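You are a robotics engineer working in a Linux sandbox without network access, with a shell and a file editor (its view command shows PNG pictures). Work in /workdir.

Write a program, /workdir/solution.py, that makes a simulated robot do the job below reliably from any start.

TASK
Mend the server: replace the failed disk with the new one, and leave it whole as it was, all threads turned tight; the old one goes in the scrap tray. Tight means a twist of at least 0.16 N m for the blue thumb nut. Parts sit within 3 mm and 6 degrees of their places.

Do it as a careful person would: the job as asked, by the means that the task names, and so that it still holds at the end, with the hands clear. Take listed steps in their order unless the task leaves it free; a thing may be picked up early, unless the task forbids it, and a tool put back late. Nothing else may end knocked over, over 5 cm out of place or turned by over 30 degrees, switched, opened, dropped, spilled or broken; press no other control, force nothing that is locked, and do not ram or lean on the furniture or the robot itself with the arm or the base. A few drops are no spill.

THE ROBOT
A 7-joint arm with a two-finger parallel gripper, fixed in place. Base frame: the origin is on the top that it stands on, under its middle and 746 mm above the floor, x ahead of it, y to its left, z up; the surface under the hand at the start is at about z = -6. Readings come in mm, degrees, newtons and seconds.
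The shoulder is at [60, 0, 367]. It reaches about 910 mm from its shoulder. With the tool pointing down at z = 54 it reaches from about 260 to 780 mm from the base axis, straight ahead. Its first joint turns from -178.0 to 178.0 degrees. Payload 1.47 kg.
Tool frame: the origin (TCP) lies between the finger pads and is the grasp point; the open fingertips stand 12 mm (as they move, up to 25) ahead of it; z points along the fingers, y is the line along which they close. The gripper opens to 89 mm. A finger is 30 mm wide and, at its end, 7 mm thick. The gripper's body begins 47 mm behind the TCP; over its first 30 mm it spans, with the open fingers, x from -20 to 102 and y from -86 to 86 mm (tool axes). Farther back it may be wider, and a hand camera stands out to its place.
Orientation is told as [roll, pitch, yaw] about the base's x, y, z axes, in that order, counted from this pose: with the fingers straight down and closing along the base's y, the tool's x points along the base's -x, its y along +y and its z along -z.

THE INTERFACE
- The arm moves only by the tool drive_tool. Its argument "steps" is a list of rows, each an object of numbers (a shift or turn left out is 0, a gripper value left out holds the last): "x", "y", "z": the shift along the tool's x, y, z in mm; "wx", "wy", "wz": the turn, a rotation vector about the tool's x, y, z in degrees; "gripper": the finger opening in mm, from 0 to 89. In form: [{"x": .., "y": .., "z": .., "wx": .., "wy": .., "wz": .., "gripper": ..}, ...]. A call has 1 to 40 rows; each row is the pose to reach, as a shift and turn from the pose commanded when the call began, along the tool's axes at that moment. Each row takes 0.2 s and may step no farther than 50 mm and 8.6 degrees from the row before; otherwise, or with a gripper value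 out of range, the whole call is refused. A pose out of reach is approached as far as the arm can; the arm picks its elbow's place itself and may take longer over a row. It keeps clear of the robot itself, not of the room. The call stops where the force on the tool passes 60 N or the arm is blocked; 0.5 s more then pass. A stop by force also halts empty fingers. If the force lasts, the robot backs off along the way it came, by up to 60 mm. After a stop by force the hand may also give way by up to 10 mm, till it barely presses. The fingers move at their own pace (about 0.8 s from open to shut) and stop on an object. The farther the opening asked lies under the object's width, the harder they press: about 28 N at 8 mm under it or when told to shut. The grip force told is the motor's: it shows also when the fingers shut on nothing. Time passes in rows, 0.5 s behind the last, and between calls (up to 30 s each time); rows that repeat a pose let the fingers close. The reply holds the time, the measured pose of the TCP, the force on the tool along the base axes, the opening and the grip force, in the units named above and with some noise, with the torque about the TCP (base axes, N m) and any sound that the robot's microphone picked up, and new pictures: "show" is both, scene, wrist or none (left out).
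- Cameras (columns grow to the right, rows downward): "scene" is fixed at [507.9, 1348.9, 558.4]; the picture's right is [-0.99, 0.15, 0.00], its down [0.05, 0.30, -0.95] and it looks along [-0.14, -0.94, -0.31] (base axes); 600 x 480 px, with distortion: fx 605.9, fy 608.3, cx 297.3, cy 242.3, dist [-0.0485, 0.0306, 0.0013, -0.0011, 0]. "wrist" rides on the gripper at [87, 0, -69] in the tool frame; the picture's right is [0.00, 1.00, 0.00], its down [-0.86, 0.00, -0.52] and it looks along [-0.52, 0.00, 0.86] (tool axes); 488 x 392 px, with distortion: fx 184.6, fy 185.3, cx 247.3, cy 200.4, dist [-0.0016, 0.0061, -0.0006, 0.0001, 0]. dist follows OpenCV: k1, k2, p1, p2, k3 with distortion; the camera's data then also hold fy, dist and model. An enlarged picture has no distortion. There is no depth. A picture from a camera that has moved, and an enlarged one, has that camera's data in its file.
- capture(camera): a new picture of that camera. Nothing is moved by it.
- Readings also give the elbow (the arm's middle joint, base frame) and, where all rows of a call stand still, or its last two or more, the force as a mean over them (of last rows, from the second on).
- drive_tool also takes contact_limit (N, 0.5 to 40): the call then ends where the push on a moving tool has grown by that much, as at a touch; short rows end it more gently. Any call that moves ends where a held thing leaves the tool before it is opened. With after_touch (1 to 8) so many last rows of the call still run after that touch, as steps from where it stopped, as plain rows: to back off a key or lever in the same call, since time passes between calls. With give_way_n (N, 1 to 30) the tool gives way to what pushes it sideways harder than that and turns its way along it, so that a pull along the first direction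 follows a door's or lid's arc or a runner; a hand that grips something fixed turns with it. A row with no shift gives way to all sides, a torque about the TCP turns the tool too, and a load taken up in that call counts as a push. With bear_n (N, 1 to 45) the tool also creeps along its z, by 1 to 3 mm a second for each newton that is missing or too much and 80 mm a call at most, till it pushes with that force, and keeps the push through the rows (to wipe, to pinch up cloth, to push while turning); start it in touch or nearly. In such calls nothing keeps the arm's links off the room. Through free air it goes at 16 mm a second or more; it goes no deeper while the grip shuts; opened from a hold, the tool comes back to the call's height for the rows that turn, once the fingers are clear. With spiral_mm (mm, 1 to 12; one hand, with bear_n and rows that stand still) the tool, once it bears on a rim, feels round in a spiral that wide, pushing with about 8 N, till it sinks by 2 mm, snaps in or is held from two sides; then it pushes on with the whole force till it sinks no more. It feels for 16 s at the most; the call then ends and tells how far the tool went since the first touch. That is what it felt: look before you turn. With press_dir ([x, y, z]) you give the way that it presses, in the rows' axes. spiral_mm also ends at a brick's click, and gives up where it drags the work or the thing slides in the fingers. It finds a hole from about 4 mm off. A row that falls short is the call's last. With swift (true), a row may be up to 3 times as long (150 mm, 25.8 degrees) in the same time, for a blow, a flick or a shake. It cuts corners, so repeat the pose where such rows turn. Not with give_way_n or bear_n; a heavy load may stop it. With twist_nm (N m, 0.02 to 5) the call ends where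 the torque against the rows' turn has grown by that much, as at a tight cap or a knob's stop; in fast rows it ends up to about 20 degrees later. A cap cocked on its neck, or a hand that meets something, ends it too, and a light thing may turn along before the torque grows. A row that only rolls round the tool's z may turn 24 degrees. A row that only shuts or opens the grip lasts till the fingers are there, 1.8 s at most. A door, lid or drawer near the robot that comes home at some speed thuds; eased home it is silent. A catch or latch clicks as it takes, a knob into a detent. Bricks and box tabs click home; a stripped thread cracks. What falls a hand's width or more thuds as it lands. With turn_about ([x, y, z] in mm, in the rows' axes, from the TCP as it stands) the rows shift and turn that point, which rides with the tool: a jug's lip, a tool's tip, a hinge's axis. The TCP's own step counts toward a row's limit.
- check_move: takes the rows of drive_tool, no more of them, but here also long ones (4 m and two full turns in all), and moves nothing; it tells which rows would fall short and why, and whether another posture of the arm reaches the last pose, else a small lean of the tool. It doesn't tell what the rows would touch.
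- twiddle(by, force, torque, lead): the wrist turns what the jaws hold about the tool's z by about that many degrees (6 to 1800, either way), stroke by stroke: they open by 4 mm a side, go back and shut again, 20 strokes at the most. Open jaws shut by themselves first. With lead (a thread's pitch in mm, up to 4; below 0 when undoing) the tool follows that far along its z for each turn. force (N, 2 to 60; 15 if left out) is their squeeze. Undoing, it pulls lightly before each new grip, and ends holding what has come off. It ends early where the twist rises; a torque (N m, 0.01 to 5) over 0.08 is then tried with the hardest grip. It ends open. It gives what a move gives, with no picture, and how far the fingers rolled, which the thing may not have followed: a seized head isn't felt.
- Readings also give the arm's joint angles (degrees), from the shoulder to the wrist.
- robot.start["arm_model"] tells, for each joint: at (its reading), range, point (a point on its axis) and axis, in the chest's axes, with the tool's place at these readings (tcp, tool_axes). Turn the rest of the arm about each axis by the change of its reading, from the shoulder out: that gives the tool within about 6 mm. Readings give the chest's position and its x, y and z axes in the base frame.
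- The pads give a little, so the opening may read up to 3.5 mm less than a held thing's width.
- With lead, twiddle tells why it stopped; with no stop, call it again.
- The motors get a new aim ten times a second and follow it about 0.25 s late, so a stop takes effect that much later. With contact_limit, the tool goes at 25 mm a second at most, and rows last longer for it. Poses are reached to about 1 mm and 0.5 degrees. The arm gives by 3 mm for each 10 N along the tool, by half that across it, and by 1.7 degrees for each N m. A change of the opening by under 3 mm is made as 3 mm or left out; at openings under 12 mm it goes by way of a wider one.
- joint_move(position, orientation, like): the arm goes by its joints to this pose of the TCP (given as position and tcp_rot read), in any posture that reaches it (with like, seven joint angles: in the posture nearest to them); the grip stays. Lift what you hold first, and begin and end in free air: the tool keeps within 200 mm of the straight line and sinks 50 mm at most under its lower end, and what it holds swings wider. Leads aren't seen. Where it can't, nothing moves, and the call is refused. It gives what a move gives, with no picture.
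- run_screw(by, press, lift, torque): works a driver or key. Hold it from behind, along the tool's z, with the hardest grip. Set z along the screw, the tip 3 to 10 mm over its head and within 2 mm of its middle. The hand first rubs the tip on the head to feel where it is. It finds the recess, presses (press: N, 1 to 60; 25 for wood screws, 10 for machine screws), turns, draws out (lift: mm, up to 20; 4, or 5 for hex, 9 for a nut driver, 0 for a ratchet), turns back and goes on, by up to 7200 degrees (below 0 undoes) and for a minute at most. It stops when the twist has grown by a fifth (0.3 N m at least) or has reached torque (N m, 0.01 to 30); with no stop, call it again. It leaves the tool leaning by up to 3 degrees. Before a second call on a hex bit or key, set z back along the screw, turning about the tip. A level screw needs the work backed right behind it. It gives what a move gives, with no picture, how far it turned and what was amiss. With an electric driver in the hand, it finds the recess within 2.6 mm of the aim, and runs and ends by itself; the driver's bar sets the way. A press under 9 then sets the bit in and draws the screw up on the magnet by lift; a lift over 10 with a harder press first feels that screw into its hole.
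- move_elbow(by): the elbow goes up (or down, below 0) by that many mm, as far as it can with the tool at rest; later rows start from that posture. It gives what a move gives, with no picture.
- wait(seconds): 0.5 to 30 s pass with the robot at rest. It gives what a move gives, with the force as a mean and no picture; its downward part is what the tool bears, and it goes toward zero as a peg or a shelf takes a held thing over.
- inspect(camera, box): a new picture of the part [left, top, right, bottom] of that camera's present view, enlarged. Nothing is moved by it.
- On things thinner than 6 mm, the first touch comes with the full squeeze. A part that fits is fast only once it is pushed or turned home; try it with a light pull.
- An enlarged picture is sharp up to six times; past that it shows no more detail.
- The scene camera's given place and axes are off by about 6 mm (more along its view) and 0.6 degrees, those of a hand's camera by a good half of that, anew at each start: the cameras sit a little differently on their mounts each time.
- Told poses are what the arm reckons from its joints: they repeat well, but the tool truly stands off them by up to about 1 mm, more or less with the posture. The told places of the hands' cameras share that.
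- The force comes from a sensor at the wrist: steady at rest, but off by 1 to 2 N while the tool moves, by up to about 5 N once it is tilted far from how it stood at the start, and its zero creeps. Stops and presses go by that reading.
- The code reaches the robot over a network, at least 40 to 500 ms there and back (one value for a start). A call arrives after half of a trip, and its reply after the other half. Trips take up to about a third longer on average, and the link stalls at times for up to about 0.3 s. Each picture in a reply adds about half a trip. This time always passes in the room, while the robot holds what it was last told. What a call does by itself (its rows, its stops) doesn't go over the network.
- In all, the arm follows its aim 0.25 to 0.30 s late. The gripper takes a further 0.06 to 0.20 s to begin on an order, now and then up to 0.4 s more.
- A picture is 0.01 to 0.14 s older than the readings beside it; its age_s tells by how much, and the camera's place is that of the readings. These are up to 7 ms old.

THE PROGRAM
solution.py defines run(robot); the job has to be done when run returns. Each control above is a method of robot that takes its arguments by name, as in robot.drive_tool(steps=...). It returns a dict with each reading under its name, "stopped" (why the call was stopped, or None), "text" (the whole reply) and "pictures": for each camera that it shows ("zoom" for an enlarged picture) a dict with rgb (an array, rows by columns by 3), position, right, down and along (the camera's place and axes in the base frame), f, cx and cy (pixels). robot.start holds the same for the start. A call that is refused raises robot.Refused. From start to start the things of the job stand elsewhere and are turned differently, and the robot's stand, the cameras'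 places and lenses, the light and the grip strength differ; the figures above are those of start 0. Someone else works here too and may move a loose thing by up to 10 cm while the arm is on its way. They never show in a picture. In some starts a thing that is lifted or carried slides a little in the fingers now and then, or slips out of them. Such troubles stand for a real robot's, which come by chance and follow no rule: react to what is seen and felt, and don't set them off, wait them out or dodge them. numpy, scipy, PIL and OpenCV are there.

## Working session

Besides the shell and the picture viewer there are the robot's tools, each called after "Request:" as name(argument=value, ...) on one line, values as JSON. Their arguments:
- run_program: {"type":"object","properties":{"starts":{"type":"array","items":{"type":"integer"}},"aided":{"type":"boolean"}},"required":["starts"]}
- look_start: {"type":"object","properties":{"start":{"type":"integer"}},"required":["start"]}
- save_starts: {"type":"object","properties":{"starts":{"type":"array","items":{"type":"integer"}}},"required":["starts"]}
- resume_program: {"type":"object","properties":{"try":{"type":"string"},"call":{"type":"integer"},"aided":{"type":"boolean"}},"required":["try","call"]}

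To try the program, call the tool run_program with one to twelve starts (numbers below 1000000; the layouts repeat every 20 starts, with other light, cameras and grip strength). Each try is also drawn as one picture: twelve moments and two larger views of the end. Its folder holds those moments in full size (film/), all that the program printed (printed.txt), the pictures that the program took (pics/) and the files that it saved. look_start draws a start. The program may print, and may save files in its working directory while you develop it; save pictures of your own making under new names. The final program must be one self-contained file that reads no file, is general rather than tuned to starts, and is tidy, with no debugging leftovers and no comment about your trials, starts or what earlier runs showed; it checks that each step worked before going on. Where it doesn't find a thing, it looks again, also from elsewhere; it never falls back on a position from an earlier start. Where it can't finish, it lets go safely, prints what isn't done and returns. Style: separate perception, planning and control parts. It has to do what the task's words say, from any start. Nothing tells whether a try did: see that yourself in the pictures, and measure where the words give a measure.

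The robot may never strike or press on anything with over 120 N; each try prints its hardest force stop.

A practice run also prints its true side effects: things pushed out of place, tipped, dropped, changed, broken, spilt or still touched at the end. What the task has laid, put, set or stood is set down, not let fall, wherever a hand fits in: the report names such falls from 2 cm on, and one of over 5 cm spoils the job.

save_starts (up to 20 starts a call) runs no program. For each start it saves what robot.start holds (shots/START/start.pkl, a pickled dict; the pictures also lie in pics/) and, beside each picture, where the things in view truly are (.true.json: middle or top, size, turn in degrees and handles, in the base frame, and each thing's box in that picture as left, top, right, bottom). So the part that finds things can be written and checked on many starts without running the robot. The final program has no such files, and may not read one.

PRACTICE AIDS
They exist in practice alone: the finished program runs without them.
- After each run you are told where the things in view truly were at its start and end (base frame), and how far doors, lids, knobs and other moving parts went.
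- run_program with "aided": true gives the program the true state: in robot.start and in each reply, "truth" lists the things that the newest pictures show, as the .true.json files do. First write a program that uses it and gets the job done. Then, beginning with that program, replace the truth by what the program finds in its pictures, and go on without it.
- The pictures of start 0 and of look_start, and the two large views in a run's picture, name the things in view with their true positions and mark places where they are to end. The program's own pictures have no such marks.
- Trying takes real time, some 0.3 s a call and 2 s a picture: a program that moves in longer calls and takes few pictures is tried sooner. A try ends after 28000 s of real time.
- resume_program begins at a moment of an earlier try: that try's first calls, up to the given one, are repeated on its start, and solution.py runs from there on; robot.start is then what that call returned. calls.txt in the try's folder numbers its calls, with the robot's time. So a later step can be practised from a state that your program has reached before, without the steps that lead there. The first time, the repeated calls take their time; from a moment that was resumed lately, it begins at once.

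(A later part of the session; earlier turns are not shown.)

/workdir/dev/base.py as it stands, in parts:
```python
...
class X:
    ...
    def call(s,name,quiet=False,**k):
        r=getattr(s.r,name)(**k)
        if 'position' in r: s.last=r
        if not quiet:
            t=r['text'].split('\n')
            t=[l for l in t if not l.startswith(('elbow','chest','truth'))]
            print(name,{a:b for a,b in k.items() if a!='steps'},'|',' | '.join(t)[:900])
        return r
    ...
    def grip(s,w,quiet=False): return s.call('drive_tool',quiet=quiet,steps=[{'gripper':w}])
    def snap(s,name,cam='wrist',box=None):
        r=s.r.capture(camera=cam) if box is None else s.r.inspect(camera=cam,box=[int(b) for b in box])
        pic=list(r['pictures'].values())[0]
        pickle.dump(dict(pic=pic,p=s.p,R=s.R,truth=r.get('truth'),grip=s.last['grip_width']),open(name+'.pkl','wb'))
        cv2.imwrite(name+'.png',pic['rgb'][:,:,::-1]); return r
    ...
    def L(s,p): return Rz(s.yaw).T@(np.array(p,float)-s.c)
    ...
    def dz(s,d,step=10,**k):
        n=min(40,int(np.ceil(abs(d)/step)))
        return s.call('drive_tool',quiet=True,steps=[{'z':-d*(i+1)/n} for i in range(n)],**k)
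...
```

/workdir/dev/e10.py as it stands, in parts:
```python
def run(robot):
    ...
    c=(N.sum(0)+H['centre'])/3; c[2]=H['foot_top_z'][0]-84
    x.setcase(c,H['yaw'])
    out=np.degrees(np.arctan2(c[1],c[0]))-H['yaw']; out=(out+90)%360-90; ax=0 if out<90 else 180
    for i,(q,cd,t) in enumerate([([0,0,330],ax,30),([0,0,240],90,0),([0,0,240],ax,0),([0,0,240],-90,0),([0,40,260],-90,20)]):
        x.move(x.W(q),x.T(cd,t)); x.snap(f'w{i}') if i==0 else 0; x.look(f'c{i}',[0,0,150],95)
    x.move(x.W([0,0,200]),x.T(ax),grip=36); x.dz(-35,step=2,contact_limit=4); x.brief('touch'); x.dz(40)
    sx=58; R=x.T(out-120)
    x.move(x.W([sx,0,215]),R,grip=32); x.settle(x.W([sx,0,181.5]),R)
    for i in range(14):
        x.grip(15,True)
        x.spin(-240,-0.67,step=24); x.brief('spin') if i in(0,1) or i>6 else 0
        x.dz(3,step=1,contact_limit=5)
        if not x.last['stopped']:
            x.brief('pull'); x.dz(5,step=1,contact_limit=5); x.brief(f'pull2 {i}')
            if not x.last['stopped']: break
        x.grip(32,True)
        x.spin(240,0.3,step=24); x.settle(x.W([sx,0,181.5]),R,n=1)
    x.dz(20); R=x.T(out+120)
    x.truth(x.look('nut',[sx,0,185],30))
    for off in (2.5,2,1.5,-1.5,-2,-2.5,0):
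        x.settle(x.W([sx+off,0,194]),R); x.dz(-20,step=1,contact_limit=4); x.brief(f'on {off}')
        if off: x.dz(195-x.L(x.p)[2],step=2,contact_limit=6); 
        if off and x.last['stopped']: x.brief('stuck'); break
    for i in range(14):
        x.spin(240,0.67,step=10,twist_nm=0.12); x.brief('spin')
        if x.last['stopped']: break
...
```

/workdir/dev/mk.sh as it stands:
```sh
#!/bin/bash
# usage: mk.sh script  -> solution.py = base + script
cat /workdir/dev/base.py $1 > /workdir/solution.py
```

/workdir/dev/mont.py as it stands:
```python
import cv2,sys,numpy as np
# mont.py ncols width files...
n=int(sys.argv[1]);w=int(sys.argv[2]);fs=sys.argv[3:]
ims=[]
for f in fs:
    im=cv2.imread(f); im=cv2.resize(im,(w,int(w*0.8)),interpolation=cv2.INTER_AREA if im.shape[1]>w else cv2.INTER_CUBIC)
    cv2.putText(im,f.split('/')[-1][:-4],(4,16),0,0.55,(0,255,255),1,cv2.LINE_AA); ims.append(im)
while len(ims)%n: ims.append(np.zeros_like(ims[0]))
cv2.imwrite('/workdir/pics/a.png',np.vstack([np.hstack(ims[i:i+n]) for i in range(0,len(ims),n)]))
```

```bash
cd /workdir; cd $(ls -d runs/*start2 | tail -1); pwd; grep -v '^    [gynts]' printed.txt | sed 's/ rot \[[^]]*, \([^],]*\)\]/ yaw \1/; s/stopped in row/ST/'| cut -c1-140 
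```

```text
/workdir/runs/014_start2
touch t 23.0 L [  0.    0.3 173.6] yaw -179.2 F [ 0.6 -0.2  0.7] T [0.02 0.01 0.  ] g 35.7 0.0 j7 -19.8 ST 16: the force on the tool []
spin t 37.9 L [ 58.   -0.2 182.1] yaw -77.4 F [0.1 0.1 0. ] T [-0.05  0.   -0.02] g 24.8 23.4 j7 -125.2  []
spin t 48.8 L [ 58.2  -1.  182.1] yaw -77.2 F [-0.6 -2.5  0.2] T [-0.05  0.04 -0.01] g 24.8 24.8 j7 -125.5  []
spin t 113.4 L [ 58.3   0.  181.7] yaw -77.2 F [-0.2  0.5 -0.3] T [-0.03  0.03  0.  ] g 24.8 25.3 j7 -125.4  []
pull t 114.7 L [ 58.5   0.  185.1] yaw -77.4 F [ 0.1  0.7 -0.6] T [-0.1   0.02  0.  ] g 24.8 25.3 j7 -125.2  []
pull2 7 t 116.3 L [ 58.2   0.2 190.4] yaw -77.4 F [-0.1  0.3 -0.1] T [-0.05 -0.01  0.  ] g 24.8 25.1 j7 -125.1  []
    blue thumb nut [-58.    0.7 157. ] [25.0, 25.0, 14.0] -179.0 0 {'foot_top_z': [155.0, 169.0]}
    blue thumb nut [ 59.   -0.4 189. ] [25.0, 25.0, 14.0] -161.0 0 {'foot_top_z': [187.0, 201.0]}
on 2.5 t 125.1 L [ 59.9   0.1 188.7] yaw -77.4 F [-0.3  0.2  0.4] T [-0.03 -0.05  0.  ] g 24.8 25.1 j7 -125.2 ST 9: the force on the tool  [
on 2 t 134.4 L [ 58.5   0.2 187.6] yaw -77.4 F [-0.6  0.5 -0.5] T [-0.05  0.07  0.  ] g 24.8 25.1 j7 -125.7 ST 10: the force on the tool []
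on 1.5 t 139.0 L [ 59.2   0.4 188.4] yaw -77.4 F [-0.8  0.4  0. ] T [-0.06  0.    0.  ] g 24.8 25.4 j7 -125.7 ST 8: the force on the tool  [
on -1.5 t 145.6 L [ 55.6   0.6 188.5] yaw -77.4 F [-0.4  0.6  0. ] T [-0.08 -0.04  0.  ] g 24.8 26.0 j7 -125.6 ST 10: the force on the tool 
on -2 t 153.0 L [ 55.4  -0.  188.8] yaw -77.6 F [0.  0.2 0.1] T [-0.03  0.    0.  ] g 24.8 25.6 j7 -124.9 ST 9: the force on the tool  []
on -2.5 t 158.6 L [ 55.   -0.3 188.6] yaw -77.4 F [ 0.   0.5 -0.1] T [-0.08 -0.01  0.01] g 24.8 25.1 j7 -125.2 ST 9: the force on the tool  
on 0 t 168.6 L [ 58.    0.2 181.6] yaw -77.4 F [-0.1  0.1 -0.1] T [-0.02  0.03  0.  ] g 24.8 25.0 j7 -125.3 ST 14: the force on the tool []
spin t 174.0 L [ 57.8  -0.8 181. ] yaw 42.4 F [-1.9 -1.7 -1.1] T [-0.04 -0.04  0.  ] g 24.8 25.0 j7 114.6  []
spin t 186.2 L [ 58.2  -0.1 181. ] yaw 42.5 F [0.1 0.1 0. ] T [-0.06 -0.01 -0.01] g 24.8 27.9 j7 114.2  []
spin t 197.4 L [ 58.   -0.6 181.1] yaw 42.5 F [1.3 0.2 0.4] T [-0.25  0.23 -0.02] g 23.1 28.0 j7 114.3  []
spin t 209.6 L [ 58.2  -0.  181. ] yaw 42.6 F [-0.2  0.5  0. ] T [-0.08 -0.03 -0.02] g 24.8 27.9 j7 113.8  []
spin t 221.8 L [ 58.3  -0.1 181.1] yaw 42.3 F [-0.2  0.3  0.1] T [-0.08 -0.03 -0.01] g 24.8 28.0 j7 114.3  []
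spin t 234.5 L [ 57.7  -0.6 181.2] yaw 42.7 F [ 2.5 -0.8  3.6] T [-0.03  0.    0.01] g 23.1 28.6 j7 113.9  []
spin t 247.2 L [ 58.1  -0.1 180.9] yaw 42.1 F [ 2.7 -2.   1.6] T [0.18 0.19 0.02] g 24.8 27.9 j7 114.4  []
spin t 259.6 L [ 58.3  -0.2 181. ] yaw 42.0 F [ 1.1 -0.7  3.4] T [-0.05 -0.02  0.02] g 24.8 28.3 j7 114.1  []
spin t 272.2 L [ 58.3  -0.3 181.2] yaw 45.3 F [-0.3  0.4  0. ] T [-0.07  0.01 -0.07] g 23.1 28.0 j7 111.6 ST 24: the torque grew by th []
ST 24: the torque grew by the amount asked; the commanded pose is now the measured one
free t 279.0 L [ 58.1   0.3 181.9] yaw -77.9 F [-0.1  0.6  0.2] T [-0.09 -0.01  0.  ] g 32.3 0.1 j7 -124.8  []
grip t 280.2 L [ 58.    0.3 181.9] yaw -77.6 F [-0.6  1.3  0. ] T [-0.11 -0.03 -0.01] g 24.5 27.8 j7 -125.3  []
tight t 281.1 L [ 58.    0.3 181.9] yaw -79.0 F [-0.4  1.3  0. ] T [-0.11 -0.02  0.09] g 24.5 27.9 j7 -124.0  []
tight t 281.9 L [ 58.    0.3 181.9] yaw -80.5 F [-0.3  0.8  0.1] T [-0.07 -0.04  0.11] g 24.5 28.0 j7 -122.5  []
tight t 282.8 L [ 58.    0.3 181.9] yaw -81.9 F [ 0.   0.8 -0.2] T [-0.08 -0.02  0.11] g 24.5 27.5 j7 -121.1  []
tight t 283.6 L [ 58.    0.3 181.9] yaw -83.5 F [-0.2  0.7 -0.1] T [-0.08 -0.04  0.11] g 24.5 28.2 j7 -119.6  []
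tight t 284.5 L [ 58.    0.3 181.9] yaw -84.9 F [-0.1  0.6 -0.3] T [-0.09 -0.01  0.08] g 24.5 27.8 j7 -118.1  []
tight t 285.4 L [ 58.    0.3 181.9] yaw -86.4 F [-0.2  0.9  0. ] T [-0.13 -0.04  0.09] g 24.5 27.6 j7 -116.7  []
tight t 286.2 L [ 58.    0.3 181.9] yaw -87.8 F [-0.2  0.8  0. ] T [-0.11 -0.04  0.11] g 24.5 28.0 j7 -115.3  []
tight t 287.1 L [ 58.    0.3 181.9] yaw -89.2 F [-0.1  0.8  0.1] T [-0.11 -0.06  0.13] g 24.5 28.0 j7 -113.9  []
tight t 287.9 L [ 58.    0.3 181.9] yaw -90.8 F [-0.1  1.1  0. ] T [-0.13 -0.03  0.15] g 24.5 28.1 j7 -112.3  []
tight t 288.8 L [ 58.    0.3 181.9] yaw -92.2 F [-0.3  1.   0.1] T [-0.13 -0.05  0.13] g 24.5 28.2 j7 -110.9  []
tight t 289.6 L [ 58.1   0.3 181.9] yaw -97.4 F [0.5 0.7 0.9] T [-0.11 -0.03  0.18] g 24.5 27.7 j7 -105.8  []
tight t 290.5 L [ 58.1   0.3 181.9] yaw -102.3 F [2.5 0.7 2.7] T [-0.02  0.01  0.18] g 24.5 27.9 j7 -100.9  []
tight t 291.4 L [ 58.1   0.3 181.9] yaw -107.3 F [-1.9  1.4 -0.1] T [-0.03  0.01  0.22] g 24.5 28.0 j7 -95.9  []
tight t 292.2 L [ 58.1   0.3 181.9] yaw -111.9 F [-0.1  1.5  0.1] T [-0.06  0.12  0.29] g 24.5 28.5 j7 -91.2  []
tight t 293.1 L [ 58.1   0.3 181.9] yaw -117.1 F [-0.2  1.1  0.4] T [-0.1  -0.21  0.28] g 24.5 28.2 j7 -86.0  []
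tight t 294.1 L [ 58.1   0.2 181.9] yaw -122.0 F [1.7 0.5 2. ] T [-0.09 -0.06  0.31] g 24.5 28.3 j7 -81.1  []
    blue thumb nut [-58.    0.7 157. ] [25.0, 25.0, 14.0] -179.0 0 {'foot_top_z': [155.0, 169.0]}
    blue thumb nut [ 58.   -0.3 156. ] [25.0, 25.0, 14.0] 159.0 0 {'foot_top_z': [154.0, 168.0]}
```

```bash
cd /workdir
cd runs/014_start5; grep -v '^    [gyn]' printed.txt | sed 's/ rot \[[^]]*, \([^],]*\)\]/ yaw \1/; s/stopped in row/ST/'| cut -c1-140 | head -26; grep '^on' ../014_start4/printed.txt | cut -c1-50;  python3 ../../dev/mont.py 4 400 film/*.png
```

```text
touch t 27.0 L [ -0.7   1.1 173.5] yaw -171.1 F [ 0.3 -0.2  0.9] T [0.02 0.01 0.  ] g 35.5 0.1 j7 -21.6 ST 16: the force on the tool []
spin t 39.9 L [ 58.   -0.2 182.2] yaw -78.0 F [ 0.2  0.5 -0.2] T [-0.01  0.03  0.02] g 24.7 24.8 j7 -117.7  []
spin t 53.8 L [ 57.9   0.  181.5] yaw -78.5 F [-0.5  0.2 -0.7] T [0.03 0.02 0.03] g 23.3 27.6 j7 -117.9  []
pull t 82.5 L [ 57.9  -0.6 185.2] yaw -78.2 F [-0.  -0.3 -0.3] T [0.03 0.01 0.  ] g 14.9 0.0 j7 -118.7  []
pull2 3 t 84.4 L [ 57.4  -0.1 190.1] yaw -78.2 F [ 0.1 -0.1 -0.5] T [0.   0.02 0.  ] g 14.9 0.1 j7 -119.1  []
    silver hood [ -0.1 -70.9 129. ] [148.0, 86.0, 81.0] -1.0 8 {'foot_top_z': [83.0, 175.0]}
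    blue thumb nut [-58.1 -72.8 161. ] [25.0, 25.0, 14.0] 60.0 8 {'foot_top_z': [152.0, 170.0]}
    blue thumb nut [ 58. -75. 162.] [25.0, 25.0, 14.0] 158.0 8 {'foot_top_z': [153.0, 171.0]}
    server case [  0.  -63.8  85. ] [148.0, 86.0, 160.0] -1.0 8 {'foot_top_z': [0.0, 170.0]}
on 2.5 t 97.5 L [ 60.7   0.5 173.8] yaw -78.2 F [-0.1 -0.1 -0.2] T [ 0.01 -0.01  0.02] g 14.9 0.1 j7 -118.3  []
on 2 t 111.8 L [ 60.4  -0.4 174.4] yaw -78.7 F [-0.1 -0.2 -0.1] T [ 0.02 -0.01  0.01] g 14.9 0.1 j7 -117.7  []
on 1.5 t 126.1 L [ 59.2  -0.2 173.8] yaw -78.2 F [-0.1  0.   0. ] T [-0.   -0.02  0.  ] g 14.9 0.1 j7 -117.2  []
on -1.5 t 135.2 L [ 56.6  -0.4 174.6] yaw -78.7 F [-0.1 -0.1  0. ] T [ 0.01 -0.    0.01] g 14.9 0.0 j7 -116.6  []
on -2 t 148.5 L [ 56.4  -0.1 173.9] yaw -78.2 F [ 0.1 -0.1  0.2] T [0.   0.02 0.  ] g 14.9 0.1 j7 -117.2  []
on -2.5 t 160.9 L [ 55.9   0.1 173.7] yaw -78.5 F [-0.  -0.2 -0.1] T [0.02 0.02 0.  ] g 14.9 0.1 j7 -116.9  []
on 0 t 172.0 L [ 57.6   0.3 174.2] yaw -78.5 F [0.  0.2 0.1] T [-0.03  0.02  0.  ] g 14.9 0.0 j7 -117.3  []
spin t 177.7 L [ 57.7   0.5 173.7] yaw 41.7 F [-0.  -0.1  0.4] T [0.01 0.03 0.  ] g 14.9 0.1 j7 113.5  []
spin t 191.1 L [ 58.1   0.5 181.4] yaw 41.3 F [-0.  -0.2  0.3] T [0.02 0.02 0.01] g 10.1 0.0 j7 114.9  []
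spin t 204.8 L [ 57.9   0.3 180.8] yaw 41.1 F [ 0.1 -0.3 -0.1] T [ 0.04  0.02 -0.01] g 10.1 0.0 j7 115.4  []
spin t 218.3 L [ 58.3   0.6 181.1] yaw 41.3 F [ 0.2 -0.4 -0.2] T [ 0.06  0.05 -0.01] g 10.1 0.1 j7 114.8  []
spin t 230.6 L [ 57.5  -1.  180.8] yaw 41.1 F [ 0.1 -0.2  0. ] T [ 0.03  0.02 -0.01] g 10.1 0.0 j7 115.7  []
spin t 244.2 L [ 58.5   0.4 180.8] yaw 41.5 F [ 0.2 -0.3 -0.1] T [ 0.04  0.04 -0.02] g 10.1 0.1 j7 114.7  []
spin t 257.6 L [ 58.1  -0.3 180.7] yaw 41.3 F [ 0.3 -0.4 -0.1] T [ 0.05  0.05 -0.01] g 10.1 0.2 j7 115.3  []
spin t 271.4 L [ 58.5   0.3 180.2] yaw 41.1 F [ 0.1 -0.3  0.2] T [ 0.04  0.01 -0.01] g 10.1 0.0 j7 115.0  []
spin t 284.0 L [ 58.   -0.4 180.8] yaw 41.0 F [ 0.3 -0.6 -0.4] T [ 0.08  0.06 -0.01] g 10.1 0.0 j7 115.7  []
spin t 297.6 L [ 58.1   0.2 180.5] yaw 41.4 F [ 0.1 -0.6 -0.4] T [ 0.09  0.01 -0.01] g 10.1 0.0 j7 114.9  []
on 2.5 t 131.8 L [ 61.5  -0.2 189. ] rot [-0.1, -0
on 2 t 138.8 L [ 60.5   0.  189.2] rot [-0.1, -0.1
on 1.5 t 143.4 L [ 59.7   0.3 189.1] rot [-0.1, -0
on -1.5 t 149.7 L [ 57.3  -0.3 187.7] rot [0.0, -0
on -2 t 154.3 L [ 56.6  -0.5 189.1] rot [0.4, 0.1,
on -2.5 t 159.6 L [ 56.    0.1 189.2] rot [-0.1, 0
on 0 t 169.7 L [ 58.1  -0.3 182.4] rot [-0.1, 0.1,
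```

View /workdir/pics/a.png

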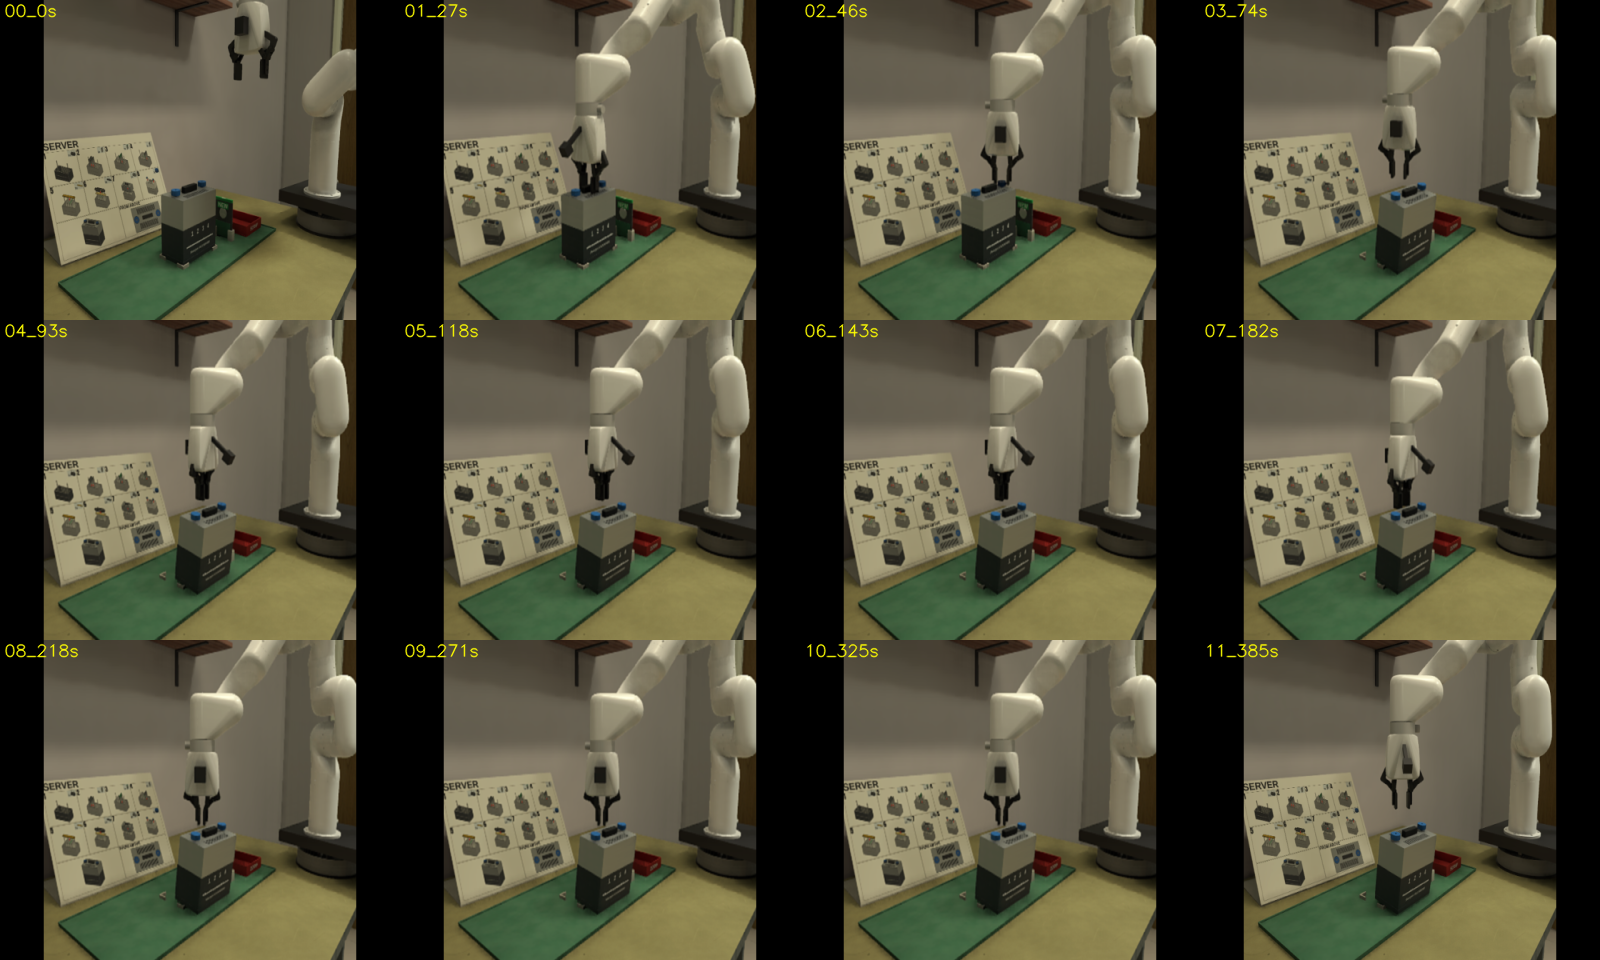

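```bash
cd /workdir; awk '$2>48 && $2<86' runs/014_start5/calls.txt | tr '\n' ';'; python3 - <<'E'
s=open('/workdir/dev/base.py').read()
s=s.replace("        if not quiet:\n","        if 'position' in r: open('log.txt','a').write(f\"{r['time_s']} {name} {len(k.get('steps',[]))} { {a:round(b,1) for a,b in k.get('steps',[{}])[-1].items() if abs(b)>0.3} } -> {s.L(s.p).round(1)} {r['tcp_rot']} F{r['force']} g{r['grip_width']} {np.round(r['joint angles']).astype(int)} {(r['stopped'] or '')[:50]} {r.get('heard','')}\\n\")\n        if not quiet:\n")
open('/workdir/dev/base.py','w').write(s)
s=open('/workdir/dev/e10.py').read()
s=s[:s.index("    x.dz(20); R=")].replace("range(14)","range(5)").replace("        x.grip(15,True)\n","        x.snap(f's{i}',cam='scene'); x.grip(15,True)\n")
open('/workdir/dev/e11.py','w').write(s)
E
dev/mk.sh dev/e11.py
```

```text
26 48.1 s drive_tool;27 50.2 s drive_tool;28 53.8 s drive_tool;29 55.2 s drive_tool;30 57.4 s drive_tool;31 61.1 s drive_tool;32 62.7 s drive_tool;33 63.8 s drive_tool;34 65.4 s drive_tool;35 68.8 s drive_tool;36 70.0 s drive_tool;37 71.3 s drive_tool;38 74.3 s drive_tool;39 75.6 s drive_tool;40 76.7 s drive_tool;41 78.1 s drive_tool;42 81.0 s drive_tool;43 82.5 s drive_tool;44 84.4 s drive_tool;45 85.7 s drive_tool;
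```

Request:
run_program(starts=[5], aided=true)

```text
start 5: the program ran to its end; ended at 101 s after 58 calls; force stops 0; side effects: none; picture: runs/015_start5/film.png
truly, at the start (base frame, mm): silver hood middle [538.0, -179.0, 125.0], turned -171.0 degrees; new disk middle [387.0, -182.0, 54.0], turned -171.0 degrees; blue thumb nut middle [595.0, -170.0, 157.0], turned -110.0 degrees; blue thumb nut middle [481.0, -188.0, 157.0], turned 46.0 degrees; scrap tray top [285.0, -208.0, 4.0], turned -171.0 degrees; server case middle [538.0, -179.0, 80.0], turned -171.0 degrees; scrap tray middle [285.0, -208.0, 15.0], turned -171.0 degrees
truly, at the end (base frame, mm): silver hood middle [539.0, -179.0, 125.0], turned -171.0 degrees; new disk middle [387.0, -182.0, 54.0], turned -171.0 degrees; blue thumb nut middle [595.0, -170.0, 157.0], turned -110.0 degrees; blue thumb nut middle [481.0, -188.0, 160.0], turned 168.0 degrees; server case middle [538.0, -179.0, 80.0], turned -171.0 degrees; small green work tray middle [540.0, -189.0, 11.0], turned -171.0 degrees; scrap tray middle [285.0, -208.0, 15.0], turned -171.0 degrees; server leaflet middle [653.0, -469.0, 127.0], turned -176.0 degrees
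touch t 27.0 L [ -0.1   0.9 173.5] rot [0.1, -0.4, -171.1] F [ 0.5 -0.2  1. ] T [-0.02 -0.01  0.01] g 36.0 0.2 j7 -21.2 stopped in row 17: the force on the tool []
spin t 41.5 L [ 57.9  -0.2 182.1] rot [0.0, 0.1, -78.6] F [0.4 0.  0.1] T [-0.01  0.05  0.03] g 24.7 25.1 j7 -117.4  []
spin t 54.4 L [ 57.9  -0.1 182.3] rot [0.0, 0.1, -78.1] F [ 0.1 -0.6  0.7] T [-0.   -0.03  0.01] g 23.5 27.4 j7 -118.6  []
```

```bash
cd /workdir; cd $(ls -d runs/*start5 | tail -1); awk '$1>36 && $1<80' log.txt | sed 's/drive_tool//' | cut -c1-190
```

```text
36.7  1 {} -> [ 58.3  -0.1 181.6] [-0.2, -0.1, 41.4] F[0.0, -0.1, -0.2] g31.7 [-27  11   3 130  -1  39 115]  
38.7  1 {'gripper': 15} -> [ 58.1   0.1 181.6] [-0.2, -0.1, 41.4] F[0.3, -0.3, -0.3] g24.7 [-27  11   3 130  -1  39 115]  
41.5  10 {'wz': -240.0, 'z': -0.7} -> [ 57.9  -0.2 182.1] [0.0, 0.1, -78.6] F[-0.4, -0.1, 0.1] g24.7 [ -57   13   33  129  -11   40 -117]  
43.2  3 {'z': -3.0} -> [ 57.9  -0.2 182.1] [0.0, 0.1, -78.8] F[-0.6, 0.3, -0.2] g24.7 [ -57   13   33  129  -11   40 -117] stopped in row 3: the force on the tool changed by 
45.0  1 {'gripper': 32} -> [ 57.9  -0.1 182.1] [0.0, 0.1, -78.3] F[0.0, 0.1, -0.3] g31.9 [ -57   13   33  129  -11   40 -118]  
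48.0  10 {'wz': 240.0} -> [ 57.8  -0.1 181.8] [-0.2, 0.1, 41.1] F[0.2, 0.2, -0.3] g31.9 [-29  11   5 130  -2  39 116]  
49.0  1 {'z': 0.3, 'wz': -0.5} -> [ 58.    0.2 181.7] [-0.2, 0.1, 41.7] F[0.2, 0.0, -0.4] g31.9 [-29  11   5 130  -2  39 116]  
51.5  1 {'gripper': 15} -> [ 58.1   0.1 181.7] [-0.2, -0.2, 42.0] F[-0.2, 0.1, -0.4] g23.5 [-29  11   5 130  -1  39 115]  
54.4  10 {'wz': -240.0, 'z': -0.7} -> [ 57.9  -0.1 182.3] [0.0, 0.1, -78.1] F[-0.2, 0.6, 0.7] g23.5 [ -55   13   31  129  -10   40 -119]  
55.9  3 {'z': -3.0} -> [ 57.9  -0.2 182.3] [0.0, 0.1, -78.2] F[-0.1, 0.1, -0.2] g23.5 [ -55   13   31  129  -10   40 -118] stopped in row 3: the force on the tool changed by 
57.4  1 {'gripper': 32} -> [ 57.9  -0.2 182.3] [0.0, 0.1, -78.2] F[0.1, 0.0, -0.3] g32.4 [ -55   13   31  129  -10   40 -118]  
60.2  10 {'wz': 240.0} -> [ 58.1  -0.2 181.8] [-0.2, 0.0, 42.0] F[0.1, -0.2, -0.2] g32.4 [-28  11   4 130  -1  39 115]  
61.3  1 {'z': 0.3, 'wz': 0.4} -> [ 58.2  -0.2 181.9] [0.4, 0.1, 41.7] F[-0.1, 0.0, -0.4] g32.4 [-28  11   4 129  -1  40 115]  
62.4  1 {} -> [ 57.5   0.7 181.7] [0.3, 0.1, 41.7] F[-0.2, 0.0, -0.2] g32.4 [-28  11   4 129  -1  40 115]  
64.3  1 {'gripper': 15} -> [ 57.9  -0.2 181.9] [-0.1, 0.0, 41.7] F[-1.1, 2.1, 0.2] g24.5 [-28  11   4 130  -1  39 115]  
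67.2  10 {'wz': -240.0, 'z': -0.7} -> [ 58.2   0.3 182.3] [-0.1, 0.3, -78.6] F[0.5, 0.5, -0.1] g24.5 [ -54   13   30  129  -10   40 -118]  
68.7  3 {'z': -3.0} -> [ 58.2   0.3 182.3] [-0.1, 0.3, -78.8] F[0.2, 0.2, -0.2] g24.5 [ -54   13   30  129  -10   40 -118] stopped in row 3: the force on the tool changed by 
70.2  1 {'gripper': 32} -> [ 58.2   0.3 182.2] [-0.1, 0.3, -78.3] F[0.1, 0.3, -0.4] g31.7 [ -54   13   30  129  -10   40 -119]  
73.0  10 {'wz': 240.0} -> [ 57.9   0.5 181.9] [0.0, -0.3, 41.5] F[0.1, 0.2, 0.0] g31.7 [-27  11   2 130   0  39 114]  
74.1  1 {'y': 0.5, 'z': 0.4} -> [ 57.6   0.1 181.8] [-0.1, 0.2, 41.6] F[0.0, 0.0, -0.2] g31.7 [-26  11   2 130  -1  39 115]  
76.2  1 {'gripper': 15} -> [ 58.1  -0.2 181.8] [-0.1, 0.2, 41.6] F[0.0, -0.1, -0.2] g24.7 [-26  11   2 130  -1  39 115]  
79.1  10 {'wz': -240.0, 'z': -0.7} -> [ 58.2  -0.  182.4] [0.0, -0.1, -78.1] F[0.2, -0.3, 0.2] g24.7 [ -52   12   29  130  -10   40 -119]  
```

```bash
cd /workdir
cat > dev/rect.py <<'E'
import pickle,numpy as np,cv2,sys
from scipy.spatial.transform import Rotation as Rot
def rect(f,c,yaw,z,cx=0,cy=0,w=170,h=100,s=6):
    p=pickle.load(open(f,'rb'))['pic']
    X,Y=np.meshgrid((np.arange(w*s)-w*s/2)/s+cx,-(np.arange(h*s)-h*s/2)/s+cy)
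    P=np.stack([X,Y,0*X+z],-1)@Rot.from_euler('z',yaw,degrees=True).as_matrix().T+c-p['position']
    u=p['cx']+p['f']*(P@p['right'])/(P@p['along'])-.5; v=p['cy']+p['f']*(P@p['down'])/(P@p['along'])-.5
    im=cv2.remap(p['rgb'][:,:,::-1],u.astype('f4'),v.astype('f4'),cv2.INTER_CUBIC)
    return (255*(im/255.)**0.7).astype('u1')
if __name__=='__main__':
    c1=np.array([399.8,-338.8,-2])
    ims=[rect('runs/014_start2/c0.pkl',np.array([501,-157.3,5]),-179,148.5),rect('runs/014_start4/c4.pkl',np.array([401,-303.3,3]),-59,148.5),
     rect('runs/008_start1/fan1.pkl',c1,-77,146),rect('runs/009_start1/d0.pkl',c1,-77,122)]
    cv2.imwrite('pics/a.png',np.vstack([np.hstack(ims[:2]),np.hstack(ims[2:])]))
    def edges(pr,s=6):
        g=np.gradient(cv2.GaussianBlur(pr.astype('f4')[None],(0,0),1)[0]); a=abs(g)
        i=[k for k in range(1,len(a)-1) if a[k]>a[k-1] and a[k]>=a[k+1] and a[k]>2.5]
        return np.round([(k+(a[k-1]-a[k+1])/(2*(a[k-1]-2*a[k]+a[k+1]))-len(a)/2)/s for k in i],2)
    g=ims[0].mean(2)
    print(edges(g[140:170].mean(0))); print(edges(g[430:460].mean(0))); print(edges(g[290:310].mean(0)))
    k=np.argmin(g[140:170,490:530].mean(0))+490; print(edges(g[:,k-3:k+4].mean(1)))
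E
python3 dev/rect.py
```

```text
[-77.08 -67.78 -40.17 -37.42 -34.16 -31.44 -28.17 -25.44 -22.21 -19.47
 -16.21 -13.5  -10.22  -7.49  -4.26  -1.5   -0.62   1.72   3.61   4.48
   7.68  10.44  13.66  16.46  19.63  22.51  23.33  25.64  28.47  31.59
  34.41  37.56  40.43  43.6   46.39  49.61  52.35  76.9 ]
[-77.38 -67.7  -40.05 -37.37 -34.06 -31.45 -28.12 -25.47 -22.17 -19.46
 -16.16 -13.5  -10.15  -7.53  -4.2   -3.31  -1.52   1.77   4.48   7.79
   9.52  10.44  13.79  16.41  19.75  22.46  25.72  27.62  28.47  31.66
  34.45  37.64  40.46  43.65  46.45  49.6   52.44  76.52]
[-77.23 -67.84 -65.12 -54.59 -51.49 -50.07 -39.56 -21.54 -20.09 -19.02
  36.45  37.49  51.16  53.08  56.68  69.09  71.64  76.71]
[-45.79 -38.62 -18.93 -14.34 -12.8  -12.08 -10.03  -9.32  -7.98   3.32
   4.29   5.15  13.25  14.15  32.14  32.97  40.11]
```

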